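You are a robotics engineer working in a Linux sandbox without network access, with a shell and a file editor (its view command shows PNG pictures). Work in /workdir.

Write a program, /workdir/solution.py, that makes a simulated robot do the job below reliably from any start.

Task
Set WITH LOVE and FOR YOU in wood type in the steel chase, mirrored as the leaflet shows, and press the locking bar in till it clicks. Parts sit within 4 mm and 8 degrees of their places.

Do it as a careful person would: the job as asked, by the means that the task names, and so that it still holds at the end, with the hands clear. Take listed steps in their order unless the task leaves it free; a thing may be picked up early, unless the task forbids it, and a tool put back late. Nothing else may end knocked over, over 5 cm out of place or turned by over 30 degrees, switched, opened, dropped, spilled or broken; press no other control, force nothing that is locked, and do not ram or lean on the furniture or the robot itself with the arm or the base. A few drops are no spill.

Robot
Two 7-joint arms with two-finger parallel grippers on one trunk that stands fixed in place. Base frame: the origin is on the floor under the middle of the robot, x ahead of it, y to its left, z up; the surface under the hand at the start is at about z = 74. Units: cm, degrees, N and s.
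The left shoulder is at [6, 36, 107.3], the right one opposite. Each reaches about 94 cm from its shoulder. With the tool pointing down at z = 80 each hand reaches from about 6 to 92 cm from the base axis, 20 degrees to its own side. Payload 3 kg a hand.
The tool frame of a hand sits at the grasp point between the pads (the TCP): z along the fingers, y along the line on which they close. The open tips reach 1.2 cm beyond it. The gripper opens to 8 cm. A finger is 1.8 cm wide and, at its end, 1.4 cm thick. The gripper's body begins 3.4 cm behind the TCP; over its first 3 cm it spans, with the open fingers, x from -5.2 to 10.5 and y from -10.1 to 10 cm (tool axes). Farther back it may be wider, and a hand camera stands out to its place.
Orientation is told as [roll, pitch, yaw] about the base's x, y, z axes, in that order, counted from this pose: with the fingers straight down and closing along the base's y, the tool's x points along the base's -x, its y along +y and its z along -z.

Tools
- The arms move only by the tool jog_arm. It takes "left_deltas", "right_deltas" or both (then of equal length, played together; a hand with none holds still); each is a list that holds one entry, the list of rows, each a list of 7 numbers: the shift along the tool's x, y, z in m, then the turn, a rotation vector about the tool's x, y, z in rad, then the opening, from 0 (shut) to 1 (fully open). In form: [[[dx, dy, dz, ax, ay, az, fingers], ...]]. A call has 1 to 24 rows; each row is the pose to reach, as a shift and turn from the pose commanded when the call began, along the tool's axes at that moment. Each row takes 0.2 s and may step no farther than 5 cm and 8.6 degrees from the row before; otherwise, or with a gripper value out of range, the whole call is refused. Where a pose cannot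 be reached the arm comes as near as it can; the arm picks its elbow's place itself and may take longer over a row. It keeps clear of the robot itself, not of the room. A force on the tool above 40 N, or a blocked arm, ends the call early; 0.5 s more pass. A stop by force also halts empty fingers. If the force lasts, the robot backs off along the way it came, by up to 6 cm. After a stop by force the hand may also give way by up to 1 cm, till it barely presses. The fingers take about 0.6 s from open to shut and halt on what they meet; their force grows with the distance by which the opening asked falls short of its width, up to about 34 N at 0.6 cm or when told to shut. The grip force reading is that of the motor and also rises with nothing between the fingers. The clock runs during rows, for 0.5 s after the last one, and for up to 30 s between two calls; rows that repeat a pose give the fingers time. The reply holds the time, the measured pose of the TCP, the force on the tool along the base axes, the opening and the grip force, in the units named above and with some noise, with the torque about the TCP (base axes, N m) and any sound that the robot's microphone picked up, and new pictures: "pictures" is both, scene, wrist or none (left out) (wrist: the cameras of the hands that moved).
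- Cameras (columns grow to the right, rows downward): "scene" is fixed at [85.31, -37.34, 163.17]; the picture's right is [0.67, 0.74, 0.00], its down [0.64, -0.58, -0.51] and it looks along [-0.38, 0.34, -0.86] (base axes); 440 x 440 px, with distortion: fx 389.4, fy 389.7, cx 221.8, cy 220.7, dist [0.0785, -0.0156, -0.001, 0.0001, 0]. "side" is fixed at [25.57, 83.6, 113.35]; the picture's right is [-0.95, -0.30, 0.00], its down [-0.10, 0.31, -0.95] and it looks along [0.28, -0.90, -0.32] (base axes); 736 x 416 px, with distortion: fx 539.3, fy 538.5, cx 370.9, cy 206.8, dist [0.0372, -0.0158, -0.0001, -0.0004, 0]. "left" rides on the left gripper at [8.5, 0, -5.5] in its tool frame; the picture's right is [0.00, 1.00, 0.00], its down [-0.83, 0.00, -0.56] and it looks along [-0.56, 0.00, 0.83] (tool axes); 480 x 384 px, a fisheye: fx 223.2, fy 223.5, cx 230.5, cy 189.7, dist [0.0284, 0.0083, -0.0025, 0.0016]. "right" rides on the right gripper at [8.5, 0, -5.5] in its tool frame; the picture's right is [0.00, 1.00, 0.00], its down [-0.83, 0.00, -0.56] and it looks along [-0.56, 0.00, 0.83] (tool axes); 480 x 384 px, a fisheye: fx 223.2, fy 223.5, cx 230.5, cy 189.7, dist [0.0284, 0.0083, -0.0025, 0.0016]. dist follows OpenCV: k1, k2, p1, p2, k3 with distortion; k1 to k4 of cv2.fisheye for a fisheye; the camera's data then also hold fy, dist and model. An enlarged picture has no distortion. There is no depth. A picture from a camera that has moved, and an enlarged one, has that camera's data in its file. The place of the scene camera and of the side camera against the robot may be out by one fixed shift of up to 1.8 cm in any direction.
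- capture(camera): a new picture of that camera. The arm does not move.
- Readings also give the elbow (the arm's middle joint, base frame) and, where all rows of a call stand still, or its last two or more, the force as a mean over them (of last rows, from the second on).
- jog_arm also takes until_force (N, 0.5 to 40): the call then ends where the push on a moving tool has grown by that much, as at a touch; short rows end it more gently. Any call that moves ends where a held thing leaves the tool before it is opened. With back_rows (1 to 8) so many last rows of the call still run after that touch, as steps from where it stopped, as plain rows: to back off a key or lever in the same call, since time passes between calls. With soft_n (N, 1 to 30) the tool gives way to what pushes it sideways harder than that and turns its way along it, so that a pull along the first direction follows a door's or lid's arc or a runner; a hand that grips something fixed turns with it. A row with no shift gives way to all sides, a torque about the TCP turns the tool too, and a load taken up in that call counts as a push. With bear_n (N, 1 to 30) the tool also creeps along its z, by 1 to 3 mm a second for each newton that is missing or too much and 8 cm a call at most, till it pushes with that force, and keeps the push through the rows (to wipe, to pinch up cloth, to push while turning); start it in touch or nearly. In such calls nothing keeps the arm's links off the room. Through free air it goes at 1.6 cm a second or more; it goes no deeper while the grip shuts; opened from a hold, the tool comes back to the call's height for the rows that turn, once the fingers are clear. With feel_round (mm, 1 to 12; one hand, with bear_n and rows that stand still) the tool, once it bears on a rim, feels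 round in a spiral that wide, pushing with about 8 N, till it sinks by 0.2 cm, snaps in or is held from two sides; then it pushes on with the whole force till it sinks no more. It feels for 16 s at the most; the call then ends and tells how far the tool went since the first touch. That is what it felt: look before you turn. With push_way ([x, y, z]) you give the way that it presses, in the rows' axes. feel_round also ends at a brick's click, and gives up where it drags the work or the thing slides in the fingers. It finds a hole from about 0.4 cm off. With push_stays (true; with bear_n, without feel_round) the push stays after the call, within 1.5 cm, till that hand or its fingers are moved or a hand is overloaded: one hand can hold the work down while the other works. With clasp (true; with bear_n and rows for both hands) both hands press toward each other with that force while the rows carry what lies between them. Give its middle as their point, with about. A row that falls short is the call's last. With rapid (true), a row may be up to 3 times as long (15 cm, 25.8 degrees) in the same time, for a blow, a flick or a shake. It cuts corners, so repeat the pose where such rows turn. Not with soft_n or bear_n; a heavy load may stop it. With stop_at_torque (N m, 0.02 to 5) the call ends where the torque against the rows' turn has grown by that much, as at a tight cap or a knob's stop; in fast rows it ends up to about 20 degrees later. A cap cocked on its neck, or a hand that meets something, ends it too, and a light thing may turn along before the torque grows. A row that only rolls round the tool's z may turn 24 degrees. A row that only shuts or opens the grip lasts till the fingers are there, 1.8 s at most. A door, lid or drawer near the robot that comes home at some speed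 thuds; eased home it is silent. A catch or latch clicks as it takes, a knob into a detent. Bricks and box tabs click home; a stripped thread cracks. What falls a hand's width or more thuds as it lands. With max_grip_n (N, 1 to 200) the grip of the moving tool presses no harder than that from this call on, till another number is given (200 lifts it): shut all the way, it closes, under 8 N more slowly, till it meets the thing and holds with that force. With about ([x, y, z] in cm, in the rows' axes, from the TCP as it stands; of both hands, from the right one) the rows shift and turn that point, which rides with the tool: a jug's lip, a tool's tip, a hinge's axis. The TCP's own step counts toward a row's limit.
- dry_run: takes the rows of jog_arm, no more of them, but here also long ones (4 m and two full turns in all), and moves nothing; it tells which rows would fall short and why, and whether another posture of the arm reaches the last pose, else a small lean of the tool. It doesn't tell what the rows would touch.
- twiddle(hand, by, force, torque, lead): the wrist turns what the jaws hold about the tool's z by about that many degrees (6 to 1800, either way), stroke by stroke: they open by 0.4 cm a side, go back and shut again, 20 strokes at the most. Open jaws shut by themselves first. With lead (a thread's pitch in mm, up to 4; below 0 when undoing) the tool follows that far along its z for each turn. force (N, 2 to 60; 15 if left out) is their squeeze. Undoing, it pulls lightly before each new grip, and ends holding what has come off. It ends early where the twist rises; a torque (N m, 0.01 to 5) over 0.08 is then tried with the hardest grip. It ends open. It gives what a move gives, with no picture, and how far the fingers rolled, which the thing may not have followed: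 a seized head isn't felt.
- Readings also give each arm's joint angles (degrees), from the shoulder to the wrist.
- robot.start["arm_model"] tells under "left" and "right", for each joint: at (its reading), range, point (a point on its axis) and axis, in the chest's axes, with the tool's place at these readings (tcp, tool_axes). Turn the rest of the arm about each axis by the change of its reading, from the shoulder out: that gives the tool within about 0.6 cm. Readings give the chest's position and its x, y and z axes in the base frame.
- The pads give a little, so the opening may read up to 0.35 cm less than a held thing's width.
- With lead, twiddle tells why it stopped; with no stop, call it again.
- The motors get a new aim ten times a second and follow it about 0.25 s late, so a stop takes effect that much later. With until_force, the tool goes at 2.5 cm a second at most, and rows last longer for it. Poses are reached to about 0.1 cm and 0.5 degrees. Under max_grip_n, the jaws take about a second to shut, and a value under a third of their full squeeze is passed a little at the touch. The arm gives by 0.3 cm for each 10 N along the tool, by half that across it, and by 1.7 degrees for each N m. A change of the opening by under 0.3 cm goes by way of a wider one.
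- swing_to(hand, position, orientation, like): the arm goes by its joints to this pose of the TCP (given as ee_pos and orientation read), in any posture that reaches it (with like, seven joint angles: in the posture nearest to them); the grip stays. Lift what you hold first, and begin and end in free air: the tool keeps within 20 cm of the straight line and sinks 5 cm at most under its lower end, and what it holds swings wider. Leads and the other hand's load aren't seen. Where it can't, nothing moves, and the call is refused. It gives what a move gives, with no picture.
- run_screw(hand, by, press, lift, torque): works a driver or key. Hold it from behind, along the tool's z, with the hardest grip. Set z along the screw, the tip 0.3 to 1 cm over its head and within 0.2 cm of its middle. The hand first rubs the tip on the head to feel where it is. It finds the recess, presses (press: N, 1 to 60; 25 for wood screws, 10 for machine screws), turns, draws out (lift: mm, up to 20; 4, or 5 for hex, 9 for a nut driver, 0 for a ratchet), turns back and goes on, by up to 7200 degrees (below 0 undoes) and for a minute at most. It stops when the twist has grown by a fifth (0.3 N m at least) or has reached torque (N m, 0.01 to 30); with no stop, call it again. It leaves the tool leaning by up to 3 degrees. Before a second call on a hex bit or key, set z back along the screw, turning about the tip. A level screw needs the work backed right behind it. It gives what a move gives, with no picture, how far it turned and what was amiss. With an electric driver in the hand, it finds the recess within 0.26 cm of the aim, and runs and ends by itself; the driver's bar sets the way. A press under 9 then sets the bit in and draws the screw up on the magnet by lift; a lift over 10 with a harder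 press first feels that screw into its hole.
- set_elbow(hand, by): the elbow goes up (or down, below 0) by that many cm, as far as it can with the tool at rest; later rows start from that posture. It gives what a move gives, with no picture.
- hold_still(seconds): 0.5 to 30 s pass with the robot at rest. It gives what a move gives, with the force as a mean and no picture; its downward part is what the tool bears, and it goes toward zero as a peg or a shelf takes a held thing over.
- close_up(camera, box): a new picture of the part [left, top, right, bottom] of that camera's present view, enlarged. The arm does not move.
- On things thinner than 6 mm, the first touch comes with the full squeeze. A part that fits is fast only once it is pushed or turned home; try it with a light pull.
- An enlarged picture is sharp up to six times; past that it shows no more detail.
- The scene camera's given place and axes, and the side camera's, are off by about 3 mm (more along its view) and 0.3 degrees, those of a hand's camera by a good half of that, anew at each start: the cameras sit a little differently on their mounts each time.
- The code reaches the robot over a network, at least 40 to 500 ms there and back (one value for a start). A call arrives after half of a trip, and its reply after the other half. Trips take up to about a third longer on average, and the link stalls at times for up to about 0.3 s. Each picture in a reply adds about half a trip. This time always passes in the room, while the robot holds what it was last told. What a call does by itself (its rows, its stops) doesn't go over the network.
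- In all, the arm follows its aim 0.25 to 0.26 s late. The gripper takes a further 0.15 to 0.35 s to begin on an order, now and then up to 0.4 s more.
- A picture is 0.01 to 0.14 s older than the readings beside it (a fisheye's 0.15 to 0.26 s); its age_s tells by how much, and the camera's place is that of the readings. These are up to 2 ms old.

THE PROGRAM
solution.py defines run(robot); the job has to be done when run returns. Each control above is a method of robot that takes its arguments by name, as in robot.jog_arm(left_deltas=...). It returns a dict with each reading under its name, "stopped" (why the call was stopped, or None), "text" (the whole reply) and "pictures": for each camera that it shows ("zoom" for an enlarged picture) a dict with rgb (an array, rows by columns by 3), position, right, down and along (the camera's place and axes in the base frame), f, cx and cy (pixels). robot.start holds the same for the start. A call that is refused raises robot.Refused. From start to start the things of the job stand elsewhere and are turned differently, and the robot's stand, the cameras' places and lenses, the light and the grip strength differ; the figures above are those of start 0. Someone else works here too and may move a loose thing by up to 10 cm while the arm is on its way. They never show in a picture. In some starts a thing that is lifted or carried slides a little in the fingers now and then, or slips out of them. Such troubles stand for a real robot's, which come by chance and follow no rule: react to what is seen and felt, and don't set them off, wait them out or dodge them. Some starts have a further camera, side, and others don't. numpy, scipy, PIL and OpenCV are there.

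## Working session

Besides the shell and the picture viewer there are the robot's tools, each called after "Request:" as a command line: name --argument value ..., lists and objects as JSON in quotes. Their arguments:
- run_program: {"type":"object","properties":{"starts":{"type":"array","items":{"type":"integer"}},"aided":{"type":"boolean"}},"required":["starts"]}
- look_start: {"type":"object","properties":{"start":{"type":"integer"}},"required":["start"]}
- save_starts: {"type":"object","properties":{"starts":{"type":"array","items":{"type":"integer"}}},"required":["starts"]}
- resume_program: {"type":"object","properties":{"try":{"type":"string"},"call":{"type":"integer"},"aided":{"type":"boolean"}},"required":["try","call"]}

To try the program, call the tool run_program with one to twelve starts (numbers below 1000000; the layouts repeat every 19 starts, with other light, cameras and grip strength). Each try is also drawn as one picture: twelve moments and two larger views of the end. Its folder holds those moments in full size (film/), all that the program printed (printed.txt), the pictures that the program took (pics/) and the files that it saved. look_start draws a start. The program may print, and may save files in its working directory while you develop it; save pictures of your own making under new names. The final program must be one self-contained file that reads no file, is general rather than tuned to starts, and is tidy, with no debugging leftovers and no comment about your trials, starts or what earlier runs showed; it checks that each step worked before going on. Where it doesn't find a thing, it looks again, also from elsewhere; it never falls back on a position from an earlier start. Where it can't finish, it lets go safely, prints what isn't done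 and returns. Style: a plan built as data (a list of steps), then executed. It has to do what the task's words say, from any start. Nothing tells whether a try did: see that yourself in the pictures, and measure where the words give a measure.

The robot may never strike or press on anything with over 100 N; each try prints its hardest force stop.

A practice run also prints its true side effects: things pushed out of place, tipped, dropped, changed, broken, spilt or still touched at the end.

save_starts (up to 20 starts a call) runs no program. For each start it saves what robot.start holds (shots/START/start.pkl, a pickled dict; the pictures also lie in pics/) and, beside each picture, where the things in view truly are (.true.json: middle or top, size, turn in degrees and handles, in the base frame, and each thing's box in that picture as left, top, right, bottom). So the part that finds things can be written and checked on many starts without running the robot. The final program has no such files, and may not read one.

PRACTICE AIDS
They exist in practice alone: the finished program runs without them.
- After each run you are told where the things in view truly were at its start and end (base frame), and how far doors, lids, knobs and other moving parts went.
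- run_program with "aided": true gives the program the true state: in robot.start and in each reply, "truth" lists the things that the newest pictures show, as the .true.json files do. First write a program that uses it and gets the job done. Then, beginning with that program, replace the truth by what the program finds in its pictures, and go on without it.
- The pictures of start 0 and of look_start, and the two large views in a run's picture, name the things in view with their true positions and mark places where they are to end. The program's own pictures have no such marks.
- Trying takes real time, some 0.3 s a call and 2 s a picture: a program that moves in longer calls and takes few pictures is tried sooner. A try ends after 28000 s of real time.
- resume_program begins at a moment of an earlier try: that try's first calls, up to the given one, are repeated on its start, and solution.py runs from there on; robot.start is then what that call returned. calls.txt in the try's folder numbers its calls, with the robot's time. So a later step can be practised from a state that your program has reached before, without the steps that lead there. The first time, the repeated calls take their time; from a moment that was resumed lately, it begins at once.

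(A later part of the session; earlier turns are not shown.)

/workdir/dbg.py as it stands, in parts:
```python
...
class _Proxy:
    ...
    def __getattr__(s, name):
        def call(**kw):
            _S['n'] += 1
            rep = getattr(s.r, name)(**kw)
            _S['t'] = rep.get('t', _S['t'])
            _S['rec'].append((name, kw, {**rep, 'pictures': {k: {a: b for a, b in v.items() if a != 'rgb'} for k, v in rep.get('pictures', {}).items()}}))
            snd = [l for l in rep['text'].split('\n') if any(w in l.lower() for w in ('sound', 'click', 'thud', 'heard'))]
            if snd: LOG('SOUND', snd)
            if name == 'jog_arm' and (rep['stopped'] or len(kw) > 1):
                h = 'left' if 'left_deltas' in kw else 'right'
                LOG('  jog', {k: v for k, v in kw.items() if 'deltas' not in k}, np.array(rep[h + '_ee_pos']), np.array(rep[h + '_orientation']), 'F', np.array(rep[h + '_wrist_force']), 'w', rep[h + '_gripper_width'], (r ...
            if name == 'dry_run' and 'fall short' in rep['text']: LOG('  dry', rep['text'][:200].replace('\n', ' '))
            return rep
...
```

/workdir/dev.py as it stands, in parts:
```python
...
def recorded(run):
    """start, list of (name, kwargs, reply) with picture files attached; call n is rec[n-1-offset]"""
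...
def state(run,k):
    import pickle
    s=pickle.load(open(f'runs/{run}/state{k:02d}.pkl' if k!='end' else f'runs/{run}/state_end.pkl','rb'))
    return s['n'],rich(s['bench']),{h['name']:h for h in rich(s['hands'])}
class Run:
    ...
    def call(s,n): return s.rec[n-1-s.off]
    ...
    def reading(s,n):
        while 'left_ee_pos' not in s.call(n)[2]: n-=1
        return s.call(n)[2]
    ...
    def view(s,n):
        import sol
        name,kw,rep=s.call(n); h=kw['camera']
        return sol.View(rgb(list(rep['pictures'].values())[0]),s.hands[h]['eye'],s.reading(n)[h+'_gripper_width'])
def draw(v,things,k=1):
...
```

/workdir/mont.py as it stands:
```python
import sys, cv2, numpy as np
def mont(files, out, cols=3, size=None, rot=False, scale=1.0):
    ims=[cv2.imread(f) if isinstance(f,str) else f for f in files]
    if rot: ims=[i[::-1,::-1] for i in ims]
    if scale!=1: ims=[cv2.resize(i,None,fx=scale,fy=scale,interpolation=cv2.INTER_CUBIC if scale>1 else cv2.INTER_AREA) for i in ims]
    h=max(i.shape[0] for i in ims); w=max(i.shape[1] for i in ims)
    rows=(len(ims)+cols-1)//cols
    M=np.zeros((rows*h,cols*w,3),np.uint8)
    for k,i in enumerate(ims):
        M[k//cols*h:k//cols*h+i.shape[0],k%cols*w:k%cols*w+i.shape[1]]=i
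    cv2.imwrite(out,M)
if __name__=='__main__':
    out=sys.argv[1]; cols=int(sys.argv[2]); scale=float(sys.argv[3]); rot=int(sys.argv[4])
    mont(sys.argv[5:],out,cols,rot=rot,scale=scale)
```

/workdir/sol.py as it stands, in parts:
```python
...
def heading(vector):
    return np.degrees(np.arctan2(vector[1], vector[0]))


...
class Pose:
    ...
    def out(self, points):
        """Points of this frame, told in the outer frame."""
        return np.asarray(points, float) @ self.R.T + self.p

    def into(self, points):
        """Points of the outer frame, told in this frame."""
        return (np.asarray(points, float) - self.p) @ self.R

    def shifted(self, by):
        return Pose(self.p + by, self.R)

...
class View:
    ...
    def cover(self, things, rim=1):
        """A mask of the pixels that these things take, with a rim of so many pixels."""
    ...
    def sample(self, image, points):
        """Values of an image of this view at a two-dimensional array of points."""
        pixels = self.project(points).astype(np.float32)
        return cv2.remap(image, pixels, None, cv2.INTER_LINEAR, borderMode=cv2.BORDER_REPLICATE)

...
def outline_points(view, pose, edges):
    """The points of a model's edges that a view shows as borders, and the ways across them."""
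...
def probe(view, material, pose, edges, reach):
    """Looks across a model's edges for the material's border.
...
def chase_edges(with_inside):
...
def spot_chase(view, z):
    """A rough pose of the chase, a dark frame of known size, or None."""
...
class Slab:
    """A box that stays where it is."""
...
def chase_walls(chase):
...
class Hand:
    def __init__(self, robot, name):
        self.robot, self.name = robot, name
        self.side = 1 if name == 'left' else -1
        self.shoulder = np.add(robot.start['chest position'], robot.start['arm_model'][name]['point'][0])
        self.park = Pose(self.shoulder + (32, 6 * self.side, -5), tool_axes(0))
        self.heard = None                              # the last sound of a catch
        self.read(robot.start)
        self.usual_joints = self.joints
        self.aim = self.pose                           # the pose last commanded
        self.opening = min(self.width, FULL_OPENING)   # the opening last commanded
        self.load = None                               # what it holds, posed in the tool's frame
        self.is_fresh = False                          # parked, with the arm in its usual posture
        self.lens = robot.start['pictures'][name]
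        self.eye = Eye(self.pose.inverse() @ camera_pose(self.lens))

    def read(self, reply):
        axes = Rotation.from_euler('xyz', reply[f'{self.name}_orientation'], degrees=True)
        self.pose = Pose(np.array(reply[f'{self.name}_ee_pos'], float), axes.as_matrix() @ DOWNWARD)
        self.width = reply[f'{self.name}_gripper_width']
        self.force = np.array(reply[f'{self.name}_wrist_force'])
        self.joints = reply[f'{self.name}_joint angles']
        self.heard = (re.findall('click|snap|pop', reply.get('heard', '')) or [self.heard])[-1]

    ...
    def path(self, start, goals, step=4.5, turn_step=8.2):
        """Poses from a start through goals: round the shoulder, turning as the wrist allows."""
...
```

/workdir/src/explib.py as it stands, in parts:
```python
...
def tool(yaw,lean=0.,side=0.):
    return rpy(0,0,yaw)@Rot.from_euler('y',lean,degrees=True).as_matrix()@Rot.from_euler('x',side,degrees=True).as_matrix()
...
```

```bash
cd /workdir; ./lg 012_start6 'STEP 8' 45 200; echo; ./lg 012_start9 'STEP 3' 50 200
```

```text
530 ==== STEP 8 V [1.34 6.23]
532 > pick right V@[ 28.44 -20.06 75.07] yaw43.1 take [ 28.4 -20.09 76.61] yaw-136.9 open4.1 leave [49.71 6.81 77.81] yaw89.9
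534 ! pick the right arm does not reach where it was sent
534 > clear_hands
534 > survey
558 mat [-3.96 0.03 -1.65] [13.95 30.94 0.45] table [13.23 0.03 0. ] [36.75 51.75 50. ]
558 locking bar@[32.51 0.51 75.51] yaw89.0
558 A@[ 47.86 -15.07 75.97] yaw-87.5
558 F@[ 39.02 -21.34 75.97] yaw164.8
558 S@[ 47.93 -20.9 75.97] yaw-84.3
558 U@[26.57 6.7 75.07] yaw-173.1
558 O@[49. 23.4 75.97] yaw75.0
558 V@[ 28.44 -20.06 75.07] yaw43.1
558 space@[ 49.53 -35.46 75.01] yaw-4.7
558 Y@[27.88 21.23 75.07] yaw-2.4
558 R@[46.97 38.19 75.07] yaw-76.0
558 heart@[33.13 15.1 75.97] yaw-60.3
558 heart@[37.92 25.5 75.97] yaw-131.9
558 E@[57.75 32.73 75.51] tilt22 yaw141.4
558 O@[34.68 34.16 75.26] tilt90 yaw1.6 rivU(1)
561 > pick right V@[ 28.44 -20.06 75.07] yaw43.1 take [ 28.4 -20.09 76.61] yaw-136.9 open4.1 leave [49.71 6.81 77.81] yaw89.9
563 ! pick the right arm does not reach where it was sent
563 > clear_hands
563 > survey
587 mat [-3.96 0.03 -1.65] [13.95 30.94 0.45] table [13.23 0.03 0. ] [36.75 51.75 50. ]
587 locking bar@[32.51 0.51 75.51] yaw89.0
587 A@[ 47.86 -15.07 75.97] yaw-87.5
587 F@[ 39.02 -21.34 75.97] yaw164.8
587 S@[ 47.93 -20.9 75.97] yaw-84.3
587 U@[26.57 6.7 75.07] yaw-173.1
587 O@[49. 23.4 75.97] yaw75.0
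587 V@[ 28.44 -20.06 75.07] yaw43.1
587 space@[ 49.53 -35.46 75.01] yaw-4.7
587 Y@[27.88 21.23 75.07] yaw-2.4
587 R@[46.97 38.19 75.07] yaw-76.0
587 heart@[33.13 15.1 75.97] yaw-60.3
587 heart@[37.92 25.5 75.97] yaw-131.9
587 E@[57.75 32.73 75.51] tilt22 yaw141.4
587 O@[34.68 34.16 75.26] tilt90 yaw1.6 rivU(1)
590 > pick right V@[ 28.44 -20.06 75.07] yaw43.1 take [ 28.4 -20.09 76.61] yaw-136.9 open4.1 leave [49.71 6.81 77.81] yaw89.9
592 ! pick the right arm does not reach where it was sent
592 > clear_hands
592 > survey
616 mat [-3.96 0.03 -1.65] [13.95 30.94 0.45] table [13.23 0.03 0. ] [36.75 51.75 50. ]
616 locking bar@[32.51 0.51 75.51] yaw89.0

336 ==== STEP 3 T [ 1.34 -3.7 ]
336 > stage T@[ 32.34 -21.77 75.26] tilt90 yaw92.2
337 > pick left T@[ 32.34 -21.77 75.26] tilt90 yaw92.2 take [ 31.94 -21.78 75.95] yaw2.2 lean-30.0 open3.6 leave [ 37.71 -21.39 76.69] yaw-180.0 lean50.0
338 > confirm left T@[ 32.34 -21.77 75.26] tilt90 yaw92.2
339 = True T@[ 32.36 -21.8 75.26] tilt90 yaw93.4 in chase [-21. -22.23 -0.85] mf 0.05
343 jog {'uf': 3.0} [ 31.89 -21.77 75.9 ] [ 0. -30.3 3.3] F [0.3 0.2 0.8] w 3.58 
349 > put_down left [ 38.32 -21.39 76.17] yaw-90.0 roll-10.0
350 ! put_down the left arm does not reach where it was sent
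350 ! stage the left arm does not reach where it was sent
350 > clear_hands
350 ! clear_hands there is no room to put the T down
351 cpu 30.417322837
```

```bash
cd /workdir; cat dev.py; cat plansim.py; cat build.py ed.py
```

```text
import json, cv2, numpy as np, glob, sys
sys.path.insert(0,'src')
from explib import proj, rpy, tool
from mont import mont
def load(f):
    c=json.load(open(f.replace('.png','.json')))
    for k in ('position','right','down','along','dist'):
        if k in c: c[k]=np.array(c[k],float)
    c['rgb']=cv2.imread(f)[:,:,::-1].copy()
    return c
def rect(c,x0,x1,y0,y1,z,s):
    # picture as seen from robot: up=+x, left=+y
    X,Y=np.meshgrid(np.arange(x1,x0,-1/s),np.arange(y1,y0,-1/s),indexing='ij')
    uv=proj(c,np.stack([X.ravel(),Y.ravel(),np.full(X.size,z)],1)).reshape(X.shape+(2,)).astype(np.float32)
    return cv2.remap(c['rgb'],uv[...,0],uv[...,1],cv2.INTER_LINEAR)
def ray(c,u,v):
    d=c['right']*(u-c['cx'])/c['f']+c['down']*(v-c['cy'])/c.get('fy',c['f'])+c['along']; return d/np.linalg.norm(d)
def tri(obs):
    A=np.zeros((3,3));b=np.zeros(3)
    for c,u,v in obs:
        d=ray(c,u,v); M=np.eye(3)-np.outer(d,d); A+=M; b+=M@c['position']
    return np.linalg.solve(A,b)
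def survey(s,run='008'):
    import pickle
    d=f'runs/{run}_start{s}'; C,log=pickle.load(open(d+'/log.pkl','rb'))
    fs=sorted(f for f in glob.glob(d+'/pics/*.png') if '/000_' not in f)
    assert len(fs)==len(log)
    return C,[(t,h,f) for (t,h),f in zip(log,fs)]
def truth(s):
    things={}
    for f in glob.glob(f'shots/{s%19}/pics/*.true.json'):
        for t in json.load(open(f))['things']: things[(t['name'],tuple(t['centre']))]=t
    return list(things.values())
def eyes_of(s):
    import pickle, sol
    d=pickle.load(open(f'shots/{s%19}/start.pkl','rb'))
    return {h:sol.Eye(sol.Pose(np.array(d[h+'_ee_pos']),rpy(*d[h+'_orientation'])).inverse()@sol.camera_pose(d['pictures'][h])) for h in ('left','right')}
def views_of(s,pin=False):
    import sol
    C,L=survey(s); E=eyes_of(s)
    V=[]
    for t,h,f in L:
        v=sol.View(load(f),E[h],8.0); v.tag=t; v.hand=h; v.file=f; V.append(v)
    ch=sol.spot_chase(V[0],76.1)
    for h in E: E[h].tint=sol.mat_colour([v for v in V if v.hand==h and v.tag=='S1f'][0],ch)
    CV=[v for v in V if v.tag[0]=='C']
    ch,q=sol.fit_chase(CV,ch,(0.8,0.6),False)
    ch,q=sol.fit_chase(CV,ch,(0.6,0.5,0.3,0.2,0.12,0.1,0.1),True,*([1e-3] if pin else []))
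    return V,ch,q,E

def overlay(v,pose,edges,mat,reach=0.15,k=2):
    import sol
    im=cv2.resize(v.rgb[:,:,::-1],None,fx=k,fy=k,interpolation=cv2.INTER_CUBIC)
    P,A,g=sol.probe(v,mat,pose,edges,reach)
    for p,a,d in zip(P,A,g):
        u=(v.project(p)+.5)*k-.5; w=(v.project(p+a*d)+.5)*k-.5
        cv2.circle(im,tuple(np.round(u).astype(int)),1,(0,255,0),-1); cv2.circle(im,tuple(np.round(w).astype(int)),1,(0,0,255),-1)
    return im
def cached(s):
    import pickle,os,sol
    C,L=survey(s); E=eyes_of(s); f=f'w/cal{s}.pkl'
    if not os.path.exists(f):
        V,ch,q,E=views_of(s,True); pickle.dump((ch.p,ch.R,{h:(e.error.p,e.error.R,e.tint) for h,e in E.items()}),open(f,'wb'))
    p,R,cal=pickle.load(open(f,'rb')); V=[]
    for h,(a,b,t) in cal.items(): E[h].error=sol.Pose(a,b); E[h].tint=t
    for t,h,f in L:
        v=sol.View(load(f),E[h],8.0); v.tag=t; v.hand=h; v.file=f; V.append(v)
    return V,sol.Pose(p,R),E

def recorded(run):
    """start, list of (name, kwargs, reply) with picture files attached; call n is rec[n-1-offset]"""
    import pickle
    st,rec=pickle.load(open(f'runs/{run}/rec.pkl','rb'))
    fs=sorted((f for f in glob.glob(f'runs/{run}/pics/*.png') if '/000_' not in f),key=lambda f:int(f.split('/')[-1].split('_')[0]))
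    ps=[p for r in rec for p in r[2]['pictures'].values()]
    for p,f in zip(ps[::-1],fs[::-1]): p['file']=f
    for k,p in st['pictures'].items(): p['rgb']=np.zeros((384,480,3),np.uint8)
    return st,rec
def rgb(p):
    p['rgb']=cv2.imread(p['file'])[:,:,::-1].copy(); return p
def rich(o):
    import sol
    if isinstance(o, dict) and '__c' in o:
        d = {k: rich(v) for k, v in o.items() if k != '__c'}
        if o['__c'] == 'HandState': return d
        x = object.__new__(getattr(sol,o['__c'])); x.__dict__.update(d); return x
    if isinstance(o, (list, tuple)): return type(o)(rich(v) for v in o)
    return o
def state(run,k):
    import pickle
    s=pickle.load(open(f'runs/{run}/state{k:02d}.pkl' if k!='end' else f'runs/{run}/state_end.pkl','rb'))
    return s['n'],rich(s['bench']),{h['name']:h for h in rich(s['hands'])}
class Run:
    def __init__(s,run,k='end'):
        s.st,s.rec=recorded(run); n,s.bench,s.hands=state(run,k); s.off=state(run,'end')[0]-len(s.rec)
    def call(s,n): return s.rec[n-1-s.off]
    def pics(s,a,b): return [n for n in range(a,b+1) if s.call(n)[2]['pictures']]
    def reading(s,n):
        while 'left_ee_pos' not in s.call(n)[2]: n-=1
        return s.call(n)[2]
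    def file(s,n): return list(s.call(n)[2]['pictures'].values())[0]['file']
    def view(s,n):
        import sol
        name,kw,rep=s.call(n); h=kw['camera']
        return sol.View(rgb(list(rep['pictures'].values())[0]),s.hands[h]['eye'],s.reading(n)[h+'_gripper_width'])
def draw(v,things,k=1):
    im=cv2.resize(v.rgb[:,:,::-1],None,fx=k,fy=k,interpolation=cv2.INTER_CUBIC)
    import sol,itertools
    for t in things:
        for pose,half in t.boxes():
            C=pose.out(sol.box_corners(half))
            if v.pose.into(C)[:,2].min()<1: continue
            for i,j in itertools.combinations(range(8),2):
                if bin(i^j).count('1')==1:
                    U=(v.project(np.linspace(C[i],C[j],12))+.5)*k-.5
                    cv2.polylines(im,[np.round(U.clip(-3000,3000)*16).astype(np.int32)],False,(0,255,0),1,cv2.LINE_AA,4)
    return im
from dev import *
import sol,sys,time,pickle,os
from sol import *
def sim(bench,st,verbose=True):
    class Rb: start=st
    T=Typesetter(Rb); T.bench=bench; out=[]
    T.reaches=lambda h,g: all(h.may_reach(p) for p in g)
    T.survey=lambda: None; T.study=lambda t: None
    last={}
    def pick(c):
        bench.things.remove(c.thing); last['c']=c; return True
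    def put_down(h,target):
        c=last['c']; t=c.thing; R=least_turn(nearest_axis(target.R,UP),UP)@target.R
        n=Block(t.sort,Pose(np.r_[target.p[:2],bench.chase.p[2]-MAT_BELOW+np.abs(R[2])@t.half],R),is_staged=True); bench.things.append(n)
        lean=lambda p:round(np.degrees(np.arcsin(p.R[2,0])))
        out.append(f"({t.sort}{'' if t.upright else '_'}>{'' if n.upright else '_'} b{c.load.p[2]:.1f}"+(f" {lean(c.take)},{lean(c.leave)})" if lean(c.take) or abs(lean(c.leave))>3 else ')'))
    T.pick=pick; T.put_down=put_down
    for step in PLAN:
        try: c=T.fetch(step)
        except Trouble as e: out.append(f'!!{e}'); continue
        bench.things.append(replace(c.thing,pose=c.target,is_set=True)); out.append(step.sort[:2])
    return out
def bench_of(s):
    f=f'w/bench{s}.pkl'
    if not os.path.exists(f):
        V,ch,E=cached(s); b=Bench(ch); wide=[v for v in V if v.fisheye is not None and v.tag[0]=='S']
        b.mat,b.table=find_mat_and_table(wide,ch)
        b.leaflet=Slab(Pose(ch.p+(15.1 if s!=2 else 12.5,0 if s!=2 else 5,-2.1),turn('y',-60))@Pose(np.array([16,0,0.3-8])),LEAFLET_HALF)
        b.add_bars(wide); b.add_blocks(wide,[v for v in V if v.fisheye is None],b.grid()); pickle.dump(b,open(f,'wb'))
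    return pickle.load(open(f,'rb'))
if __name__=='__main__':
    for a in sys.argv[1:]:
        if '_' in a: b=state(a,0)[1]; b.things=[t for t in b.things if abs(b.chase.into(t.pose.p)[1])<51]; st=recorded(a)[0]
        else: b=bench_of(int(a)); st=pickle.load(open(f'shots/{a}/start.pkl','rb'))
        t=time.time(); n=len(b.things); o=sim(b,st); print(a,n,len(b.lumps),f'{time.time()-t:.0f}s',' '.join(o),flush=True)
import sys,glob
parts=sorted(glob.glob('/workdir/src/[a-z]*_*.py'))
txt=''.join(open(p).read() for p in parts)
open('/workdir/sol.py','w').write(txt)
extra=''.join('\n\n'+open(f).read() for f in sys.argv[1:] if f!='final')
if sys.argv[1:]: open('/workdir/solution.py','w').write(txt+extra)
def sub(p,*pairs):
    p='/workdir/src/'+p if '/' not in p else p
    t=open(p).read()
    for a,b in zip(pairs[::2],pairs[1::2]):
        assert t.count(a)==1,(p,a,t.count(a))
        t=t.replace(a,b)
    open(p,'w').write(t)
```

```bash
cd /workdir; cat > t30.py <<'E'
from dev import *
np.set_printoptions(precision=2, suppress=True, linewidth=200)
for run,ns in (('012_start6',range(530,536)),('012_start9',range(347,352))):
    R=Run(run)
    for n in ns:
        name,kw,rep=R.call(n)
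        h='left' if 'left_deltas' in kw else 'right'
        print(n,name,h,len(kw.get(h+'_deltas',[[]])[0]),rep['text'][:330].replace('\n',' | '))
        if h+'_ee_pos' in rep: print('    ',rep[h+'_ee_pos'],rep[h+'_orientation'],rep[h+'_joint angles'])
m=R.st['arm_model']['left']; print({k:np.array(v) for k,v in m.items()})
E
python3 t30.py
```

```text
530 close_up right 0 5.25 times; it has an f, cx and cy of its own
531 jog_arm left 13 t: 634.2 | left_ee_pos: [38.18, 42.06, 102.28] | left_orientation: [-0.1, 0.2, 0.0] | left_wrist_force: [-0.3, -0.4, 1.0] | left_torque: [0.02, -0.02, 0.03] | left_gripper_width: 2.86 | left_gripper_force: 0.1 | left_joint angles: [-58.4, -51.9, 46.3, 158.3, 37.7, 68.3, -41.7] | left_elbow: [0.05, 15.0, 131.4] | right_ee_pos: [37.96, -42.12, 102.
     [38.18, 42.06, 102.28] [-0.1, 0.2, 0.0] [-58.4, -51.9, 46.3, 158.3, 37.7, 68.3, -41.7]
532 dry_run right 11 every row is in reach
533 jog_arm right 20 t: 640.9 | left_ee_pos: [38.21, 42.05, 102.3] | left_orientation: [0.0, 0.2, -0.1] | left_wrist_force: [0.4, -0.2, 0.2] | left_torque: [0.0, -0.01, 0.01] | left_gripper_width: 2.86 | left_gripper_force: 0.1 | left_joint angles: [-58.4, -51.9, 46.3, 158.3, 37.7, 68.3, -41.7] | left_elbow: [0.05, 15.0, 131.4] | right_ee_pos: [31.6, -26.3, 88.17] | ri
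     [31.6, -26.3, 88.17] [-0.1, 0.0, 159.7] [-31.7, -53.3, 73.6, 172.8, 68.8, 55.6, -183.0]
534 jog_arm right 9 t: 642.7 | left_ee_pos: [38.21, 42.04, 102.3] | left_orientation: [0.0, 0.2, 0.0] | left_wrist_force: [-0.5, -0.2, 0.0] | left_torque: [0.0, 0.05, -0.01] | left_gripper_width: 2.86 | left_gripper_force: 0.1 | left_joint angles: [-58.4, -51.9, 46.3, 158.3, 37.7, 68.4, -41.6] | left_elbow: [0.05, 15.0, 131.4] | right_ee_pos: [29.77, -21.88, 84.32] | 
     [29.77, -21.88, 84.32] [0.2, -0.1, -156.7] [-19.6, -23.1, 68.8, 173.8, 56.0, 25.9, -209.0]
535 dry_run right 5 right hand would fall short: row 5 (row 5: joint 2, 7 at its end (1 is at the shoulder); short by 0.5 cm and 63.0 degrees; another posture of the arm reaches the last pose)
347 jog_arm left 1 t: 481.3 | left_ee_pos: [31.96, -21.78, 75.9] | left_orientation: [0.0, -30.0, 3.6] | left_wrist_force: [-0.4, -0.2, 0.3] | left_mean force: [0.35, 0.26, -0.13] | left_torque: [-0.03, 0.03, -0.01] | left_gripper_width: 1.95 | left_gripper_force: 32.9 | left_joint angles: [76.0, 42.8, -7.3, 107.3, -50.4, 31.7, 118.5] | left_elbow: [13.89, 9.78, 12
     [31.96, -21.78, 75.9] [0.0, -30.0, 3.6] [76.0, 42.8, -7.3, 107.3, -50.4, 31.7, 118.5]
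348 jog_arm left 2 t: 482.4 | left_ee_pos: [31.96, -21.78, 75.91] | left_orientation: [0.0, -30.0, 3.6] | left_wrist_force: [-1.0, -0.4, 0.7] | left_mean force: [-0.41, -0.03, 0.09] | left_torque: [0.0, -0.01, -0.01] | left_gripper_width: 1.95 | left_gripper_force: 33.1 | left_joint angles: [76.0, 42.8, -7.3, 107.3, -50.4, 31.7, 118.5] | left_elbow: [13.89, 9.78, 1
     [31.96, -21.78, 75.91] [0.0, -30.0, 3.6] [76.0, 42.8, -7.3, 107.3, -50.4, 31.7, 118.5]
349 jog_arm left 8 t: 484.8 | left_ee_pos: [32.08, -21.86, 81.97] | left_orientation: [-0.1, -30.0, 3.6] | left_wrist_force: [-0.2, -0.2, 0.5] | left_torque: [0.04, 0.01, 0.01] | left_gripper_width: 1.95 | left_gripper_force: 32.9 | left_joint angles: [74.9, 35.0, -5.6, 110.4, -47.6, 35.7, 113.8] | left_elbow: [13.24, 12.23, 128.42] | right_ee_pos: [37.88, -41.76, 
     [32.08, -21.86, 81.97] [-0.1, -30.0, 3.6] [74.9, 35.0, -5.6, 110.4, -47.6, 35.7, 113.8]
350 jog_arm left 20 t: 488.6 | left_ee_pos: [35.39, -21.59, 81.82] | left_orientation: [0.0, 16.4, -102.0] | left_wrist_force: [0.6, -0.3, 0.3] | left_torque: [-0.03, 0.04, 0.02] | left_gripper_width: 1.95 | left_gripper_force: 33.1 | left_joint angles: [40.6, 48.1, 30.7, 90.0, -35.7, 65.8, -16.6] | left_elbow: [24.69, 14.47, 123.04] | left hand out of reach, approa
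     [35.39, -21.59, 81.82] [0.0, 16.4, -102.0] [40.6, 48.1, 30.7, 90.0, -35.7, 65.8, -16.6]
351 jog_arm left 16 t: 492.6 | left_ee_pos: [38.26, 42.35, 102.09] | left_orientation: [-0.2, -0.2, -0.3] | left_wrist_force: [0.3, 0.4, 0.9] | left_torque: [-0.01, 0.02, 0.01] | left_gripper_width: 1.95 | left_gripper_force: 32.3 | left_joint angles: [-16.7, -37.0, 5.7, 161.0, 4.4, 55.8, -15.0] | left_elbow: [-5.6, 31.35, 137.58] | right_ee_pos: [37.88, -41.73, 102
     [38.26, 42.35, 102.09] [-0.2, -0.2, -0.3] [-16.7, -37.0, 5.7, 161.0, 4.4, 55.8, -15.0]
{'at': array([  5.18,   3.39,   3.19, 115.34,  -0.21,  61.27,   8.48]), 'range': array([[-164.,  164.],
       [ -99.,   99.],
       [-164.,  164.],
       [   6.,  174.],
       [-164.,  164.],
       [ -33.,  179.],
       [-209.,  119.]]), 'point': array([[ 6.  , 36.  ,  0.  ],
       [ 6.  , 36.  ,  0.  ],
       [ 7.86, 35.83, 31.54],
       [16.01, 34.63, 31.06],
       [53.24, 29.12, 19.84],
       [53.24, 29.12, 19.84],
       [61.95, 27.83,  9.14]]), 'axis': array([[ 0.  ,  0.  , -1.  ],
       [ 0.09,  1.  ,  0.  ],
       [-0.06,  0.01, -1.  ],
       [ 0.15,  0.99, -0.  ],
       [-0.87,  0.13,  0.48],
       [ 0.15,  0.99,  0.  ],
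       [ 0.  ,  0.  ,  1.  ]]), 'slides': array([False, False, False, False, False, False, False]), 'tcp': array([61.95, 27.83, -0.86]), 'tool_axes': array([[-1., -0.,  0.],
       [-0.,  1.,  0.],
       [ 0.,  0., -1.]])}
```

```bash
cd /workdir; cat > t30.py <<'E'
from dev import *
for run,n in (('012_start6',534),('012_start9',350)):
    R=Run(run)
    t=R.call(n)[2]['text']; print([l for l in t.split('\n') if 'reach' in l])
R=Run('012_start9'); print(R.call(337)[0],R.call(337)[2]['text'][:100]); print(R.call(336)[0],R.call(336)[2]['text'][:100])
import re,glob,collections
c=collections.Counter()
for f in glob.glob('runs/01[12]_*/rec.pkl'):
    st,rec=recorded(f.split('/')[1])
    for name,kw,rep in rec:
        for l in rep['text'].split('\n'):
            if 'reach' in l or 'short' in l: c[re.sub(r'[-\d.]+','#',l)[:220]]+=1
for k,v in c.most_common(30): print(v,k)
E
python3 t30.py
```

```text
['right hand out of reach, approached as far as the arm can: row 6 (row 6: joint 4, 7 at its end (1 is at the shoulder); short by 0.5 cm and 4.0 degrees)']
['left hand out of reach, approached as far as the arm can: row 15 (row 15: the arm would meet the other arm; short by 0.1 cm and 5.0 degrees)']
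dry_run every row is in reach
close_up 5.71 times; it has an f, cx and cy of its own
1272 every row is in reach
11 right hand would fall short: row # (row #: joint # at its end (# is at the shoulder); short by # cm and # degrees; another posture of the arm reaches the last pose)
5 left hand would fall short: row #, # (row #: joint # at its end (# is at the shoulder); short by # cm and # degrees; another posture of the arm reaches the last pose)
5 right hand out of reach, approached as far as the arm can: row # (row #: joint #, # at its end (# is at the shoulder); short by # cm and # degrees)
4 right hand would fall short: row # (row #: joint #, # at its end (# is at the shoulder); short by # cm and # degrees; another posture of the arm reaches the last pose)
3 left hand would fall short: row #, #, #, # (row #: joint # at its end (# is at the shoulder); short by # cm and # degrees; another posture of the arm reaches the last pose)
2 left hand would fall short: row # (row #: joint # at its end (# is at the shoulder); short by # cm and # degrees; another posture of the arm reaches the last pose)
2 right hand would fall short: row #, # (row #: the arm would meet the other arm; short by # cm and # degrees; another posture of the arm reaches the last pose)
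2 right hand would fall short: row #, #, # (row #: joint # at its end (# is at the shoulder); short by # cm and # degrees; another posture of the arm reaches the last pose)
2 right hand would fall short: row #, # (row #: joint # at its end (# is at the shoulder); short by # cm and # degrees; another posture of the arm reaches the last pose)
2 left hand would fall short: row # (row #: joint #, # at its end (# is at the shoulder); short by # cm and # degrees; another posture of the arm reaches the last pose)
1 left hand out of reach, approached as far as the arm can: row # (row #: the arm would meet the other arm; short by # cm and # degrees)
1 right hand would fall short: row #, # (row #: joint #, # at its end (# is at the shoulder); short by # cm and # degrees; another posture of the arm reaches the last pose)
1 right hand would fall short: row #, #, #, # (row #: the arm would meet the robot's body; short by # cm and # degrees; another posture of the arm reaches the last pose)
```

```bash
cd /workdir; cat > t31.py <<'E'
from dev import *
import glob,sys
np.set_printoptions(precision=2, suppress=True, linewidth=200)
for f in sorted(glob.glob(sys.argv[1]+'/rec.pkl')):
    run=f.split('/')[1]; st,rec=recorded(run); ev=[]; carries=0; tot=0
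    for h in ('left','right'):
        hold=None
        for n,(name,kw,rep) in enumerate(rec,1):
            if name!='jog_arm' or h+'_deltas' not in kw: continue
            w=rep[h+'_gripper_width']; o=kw[h+'_deltas'][0][-1][-1]
            if o==0 and hold is None and w>1: hold=[n,rep['t'],w,0]; carries+=1
            elif hold and o==0:
                hold[3]+=1
                if hold[3]>1 and abs(w-hold[2])>0.015: ev.append(f"n{n} {hold[2]}->{w}")
                hold[2]=w
            elif hold: tot+=rep['t']-hold[1]; hold=None
    print(run,carries,'carries',round(tot),'s',ev)
E
python3 t31.py 'runs/01[12]_*'
```

```text
011_start0 2 carries 33 s []
011_start2 28 carries 602 s ['n673 2.43->2.46', 'n1275 2.44->2.42', 'n885 1.85->1.82', 'n985 2.44->2.49', 'n1664 1.49->0.0']
011_start3 12 carries 206 s []
012_start0 17 carries 304 s ['n525 2.13->0.02', 'n748 2.45->2.42', 'n496 2.48->2.45', 'n796 2.14->2.07']
012_start3 26 carries 684 s ['n846 2.48->2.46', 'n848 2.46->2.44', 'n1088 2.48->0.0', 'n1155 2.49->2.47', 'n1156 2.47->2.5', 'n1157 2.5->2.44', 'n1158 2.44->2.49']
012_start6 10 carries 236 s []
012_start9 5 carries 108 s []
```

```bash
cd /workdir; ls runs/012_start3 | tr '\n' ' '; echo; grep -h 'in hand: moved' runs/012_*/log.txt | sed 's/.*moved//' | cut -c1-110 | head -50; grep -h -A3 'STEP 0' runs/012_start6/log.txt | head -3;  for s in 0 3 6 9; do grep -m2 'wiggle' runs/012_start$s/log.txt | cut -c1-100; done
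```

```text
calls.txt film film.png log.txt pics printed.txt rec.pkl solution.py state00.pkl state01.pkl state02.pkl state03.pkl state04.pkl state05.pkl state06.pkl state07.pkl state08.pkl state09.pkl state10.pkl state11.pkl state12.pkl state13.pkl state14.pkl state15.pkl state16.pkl state17.pkl state_end.pkl 
 [ 0.   -0.01  0.02] [-0.   -0.41 -0.34] w 1.51 mf 0.0 0.0
 [ 0.01 -0.02  0.01] [-0.   -0.28 -0.01] w 2.43 mf 0.04 0.04465859677988013
 [-0.17  0.   -0.  ] [ 0.   -0.09  0.  ] w 2.43 mf 0.12 0.11789600967351874
 [-0.13  0.01  0.24] [ 0.   -0.57  0.  ] w 2.45 mf 0.14 0.1027900146842878
 [-0.1   0.01  0.  ] [ 0.   -0.27  0.  ] w 2.5 mf 0.14 0.13913609724332537
 [ 0.06 -0.    0.01] [ 0.   -0.01 -0.  ] w 2.39 mf 0.04 0.03763769889840881
 [-0.04  0.01  0.01] [ 0.   -0.01  0.  ] w 2.46 mf 0.11 0.11326277865345642
 [-0.08 -0.    0.45] [-0.   -0.82  0.  ] w 2.42 mf 0.13 0.05856407743200196
 [-0.03 -0.01  0.02] [-0.   -0.45 -0.21] w 1.56 mf 0.0 0.0
 [0.02 0.   0.02] [-0.    0.03  0.  ] w 2.49 mf 0.04 0.03687711518263508
 [-0.11  0.01  0.  ] [ 0.   -0.15  0.  ] w 2.5 mf 0.04 0.03956939191155077
 [ 0.02 -0.01 -0.  ] [-0.   -0.04 -0.  ] w 2.47 mf 0.04 0.03615581992069046
 [ 0.01 -0.01  0.01] [-0.   -0.15  0.  ] w 2.47 mf 0.06 0.05530612244897959
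 [0.03 0.   0.  ] [-0.   -0.03  0.  ] w 2.45 mf 0.04 0.038100820633059786
 [0.11 0.01 0.04] [ 0.   -0.05  0.  ] w 2.49 mf 0.07 0.07345273180684651
 [0.02 0.01 0.  ] [ 0.   -0.13  0.  ] w 2.48 mf 0.07 0.07309417040358744
 [0.1  0.01 0.02] [ 0.   -0.13  0.  ] w 2.47 mf 0.04 0.040788808360020225
 [0.05 0.01 0.01] [ 0.   -0.19  0.  ] w 2.47 mf 0.07 0.07305614282358468
 [-0.05 -0.01  0.01] [-0.    0.07 -0.  ] w 2.44 mf 0.05 0.054098360655737705
 [-0.03  0.01  0.01] [ 0. -0.  0.] w 2.46 mf 0.04 0.03564500484966052
 [ 0.  0. -0.] [-0.  -0.2  0. ] w 2.49 mf 0.04 0.040834248079034026
 [ 0.02 -0.01 -0.  ] [-0.   -0.05  0.  ] w 2.47 mf 0.05 0.05246100870974276
 [-0.02  0.    0.01] [ 0.  0. -0.] w 2.45 mf 0.03 0.029203288914091297
 [ 0.   -0.    0.01] [-0.    0.01 -0.  ] w 2.5 mf 0.07 0.06779661016949153
 [-0.01  0.01  0.01] [ 0.   -0.17  0.  ] w 2.47 mf 0.09 0.09141335700022188
 [-0.   -0.01 -0.  ] [-0.   -0.17 -0.  ] w 2.48 mf 0.06 0.06491532783326097
 [-0.04 -0.    0.01] [-0.   -0.17 -0.  ] w 2.49 mf 0.07 0.06891271056661562
 [ 0.02 -0.01  0.01] [-0.   -0.18 -0.  ] w 2.46 mf 0.07 0.06765565295572039
 [ 0.11 -0.01  0.01] [-0.   -0.25 -0.  ] w 2.48 mf 0.07 0.07040417209908735
 [-0.   -0.01  0.  ] [-0.   -0.16 -0.  ] w 2.49 mf 0.06 0.06033182503770739
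 [-0.01  0.03  0.01] [ 0.01 -0.3   0.18] w 1.52 mf 0.0 0.0
 [0.03 0.01 0.01] [0.   0.04 0.  ] w 2.43 mf 0.04 0.03739530494278636
 [ 0.06 -0.    0.  ] [-0.   -0.16 -0.  ] w 2.44 mf 0.02 0.019195189639222943
 [0.   0.02 0.01] [ 0.   -0.03  0.  ] w 2.43 mf 0.05 0.053886504530281355
 [-0.04  0.01 -0.  ] [ 0.   -0.26  0.  ] w 2.46 mf 0.06 0.05943840951014552
 [-0.07  0.    0.01] [-0.   -0.04  0.  ] w 2.43 mf 0.04 0.04160519327235172
 [0.07 0.01 0.02] [-0.   -0.03  0.  ] w 2.44 mf 0.06 0.0593279258400927
 [0.06 0.01 0.01] [ 0.   -0.22  0.  ] w 2.4 mf 0.06 0.06393217231897341
 [0.   0.01 0.02] [ 0.   -0.58  0.12] w 1.52 mf 0.0 0.0
 [-0.12  0.   -0.02] [0.   0.29 0.  ] w 2.49 mf 0.05 0.04581386992454186
 [-0.25  0.   -0.02] [0.   0.19 0.  ] w 2.44 mf 0.04 0.03739731949848681
[ 150  161.2] ==== STEP 0 spacing bar [-0.94  0.  ]
[ 153  168.2] > pick right spacing bar@[38.66 -0.28 75.51] tilt0 yaw96.7 take [38.78 -1.27 76.41] yaw-263.3 lean0.1 roll0.0 open3.2 leave [47.39 -0.48 76.71] yaw-270.0 lean0.0 roll-0.0
[ 154  171.5]  > confirm right spacing bar@[38.66 -0.28 75.51] tilt0 yaw96.7
[ 171  208.1] wiggle from 0.41 at [-0.04 -0.09  0.41]
[ 172  212.0] wiggle -> True [ 0.02 -0.02 -0.02]
[ 162  160.0] wiggle from 0.51 at [-0.06  0.03  0.51]
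[ 169  186.4] wiggle -> True [-0.02 -0.01 -0.05]
[ 175  192.0] wiggle from 0.65 at [-0.02 -0.03  0.65]
[ 176  195.8] wiggle -> True [-0.03  0.1  -0.01]
[ 224  310.2] wiggle from -0.02 at [-0.03 -0.01 -0.02]
[ 224  310.2] wiggle -> True [-0.03 -0.01 -0.02]
```

```bash
cd /workdir; cat > t32.py <<'E'
from dev import *
import sol,time
np.set_printoptions(precision=2, suppress=True, linewidth=200)
for run in ('012_start3','012_start0','012_start6'):
    R=Run(run,0); ch=R.bench.chase; out=[]
    for n in range(200,len(R.rec)):
        name,kw,rep=R.call(n)
        if name=='capture' and R.call(n-1)[0]=='close_up' and R.reading(n)[kw['camera']+'_gripper_width']<3:
            v=R.view(n); t=time.time(); p=sol.spot_chase(v,ch.p[2])
            out.append('None' if p is None else f"{ch.into(p.p)[:2]}{sol.heading(p.R[:,0]):.0f}")
    print(run,' '.join(out),time.time()-t)
E
OMP_NUM_THREADS=1 python3 t32.py
```

```text
012_start3 None None None None None None None None None None None None None None None None None None None None 0.12326502799987793
012_start0 None None None None None None 0.07152104377746582
012_start6 None None None None None None None 0.09332537651062012
```

```bash
cd /workdir; grep -h '! ' runs/01[12]_*/log.txt | sed 's/.*! //' | sort | uniq -c | sort -rn | head -30; cat > t32.py <<'E'
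from dev import *
import sol,time
from sol import *
np.set_printoptions(precision=2, suppress=True, linewidth=200)
ims=[]
for run in ('012_start3','012_start0','012_start6'):
    R=Run(run,0); ch=R.bench.chase; out=[]
    for n in range(200,len(R.rec)):
        name,kw,rep=R.call(n)
        if name=='capture' and R.call(n-1)[0]=='close_up' and R.reading(n)[kw['camera']+'_gripper_width']<3:
            v=R.view(n); out.append(draw(v,chase_walls(ch)[:4]))
    ims+=[out[1],out[-2]]
cv2.imwrite('w/a.png',np.vstack([np.hstack(ims[:3]),np.hstack(ims[3:])]))
E
OMP_NUM_THREADS=1 python3 t32.py
```

```text
      5 stage there is no way to take hold of the I
      5 pick the right arm does not reach where it was sent
      5 confirm the E is not where it was
      4 pick the E is not where it was
      2 put_down something is in the way of putting the V down
      1 stage the left arm does not reach where it was sent
      1 stage the H slipped out of the fingers
      1 stage something is in the way of putting the V down
      1 put_down the left arm does not reach where it was sent
      1 put_down the H slipped out of the fingers
      1 pick the locking bar slipped out of the fingers
      1 pick the locking bar is not where it was
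      1 pick the fingers met something on the way to the locking bar
      1 pick the I is not where it was
      1 confirm the locking bar is not where it was
      1 confirm the I is not where it was
      1 clear_hands there is no room to put the T down
      1 clear_hands something is in the way of putting the V down
```

View /workdir/w/a.png

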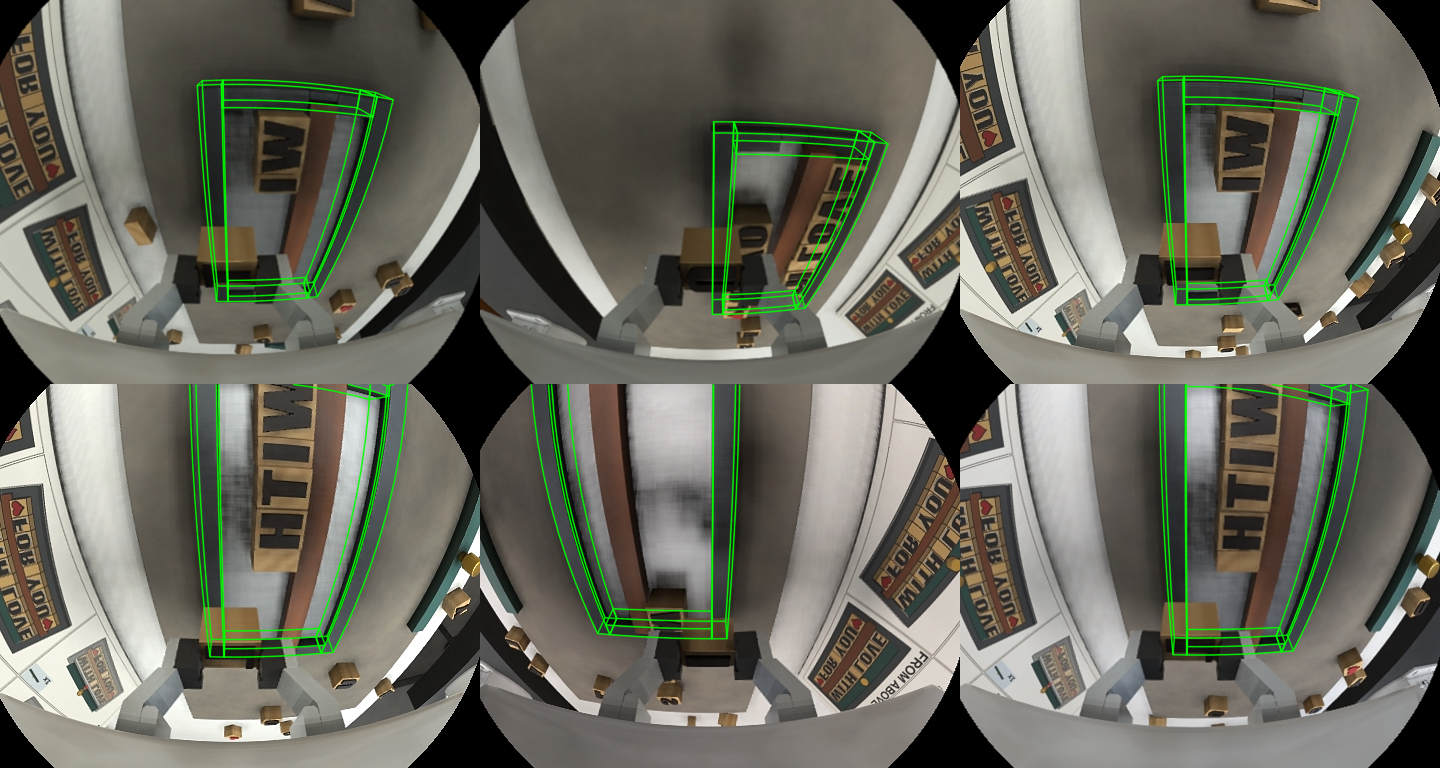

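```bash
cd /workdir; cat > t32.py <<'E'
from dev import *
import sol,time,os
from sol import *
np.set_printoptions(precision=2, suppress=True, linewidth=200)
rng=np.random.default_rng(0)
def share(v,ch,things):
    cov=v.cover(things,2); edges=chase_edges(True)
    edges=edges[v.sample(cov,ch.out(edges[None,:,0]))[0]==0]
    g=probe(v,'dark',ch,edges,0.5)[2]
    return np.sum(np.abs(g)<0.15)/max(len(outline_points(v,ch,edges)[0]),1)
for run in ('012_start3','012_start0','012_start6','012_start9'):
    R=Run(run,0); ch=R.bench.chase; out=[]; bad=[]
    S=[state(run,k) for k in range(20) if os.path.exists(f'runs/{run}/state{k:02d}.pkl')]
    for n in range(150,len(R.rec)):
        name,kw,rep=R.call(n)
        if name=='capture' and R.call(n-1)[0]=='close_up' and R.reading(n)[kw['camera']+'_gripper_width']<3:
            v=R.view(n); b=[s for s in S if s[0]<n][-1][1]
            load=Slab(v.tool@Pose(np.array([0,0,1.5])),np.array([1.6,1.3,1.2]))
            out.append(share(v,ch,b.things+[load]))
            for k in range(5):
                a=rng.uniform(0,6.28); d=rng.uniform(2,8)
                bad.append(share(v,ch.shifted((d*np.cos(a),d*np.sin(a),0)),b.things+[load]))
    print(run,np.array(out),np.percentile(bad,[50,75,90,100]))
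E
OMP_NUM_THREADS=1 python3 t32.py
```

```text
012_start3 [0.64 0.8  0.8  0.67 0.49 0.64 0.61 0.71 0.96 0.83 0.93 0.93 0.95 0.85 0.54 0.98 0.81 0.92 0.92 0.68 0.81] [0.01 0.03 0.22 0.9 ]
012_start0 [0.58 0.64 0.81 0.79 0.61 0.53 0.62 0.78] [0.01 0.03 0.09 0.32]
012_start6 [0.57 0.51 0.54 0.87 0.56 0.52 0.57 0.73] [0.   0.07 0.21 0.52]
012_start9 [0.47 0.91 0.56] [0.01 0.09 0.2  0.44]
```

```bash
cd /workdir; python3 - <<'E'
import cv2,glob,numpy as np
ims=[]
for s in range(19):
    f=glob.glob(f'shots/{s}/pics/*scene.png')[0]; ims.append(cv2.resize(cv2.imread(f),(300,300)))
ims.append(ims[0]*0)
cv2.imwrite('w/a.png',np.vstack([np.hstack(ims[i:i+5]) for i in range(0,20,5)]))
E
```

```text
(no output)
```

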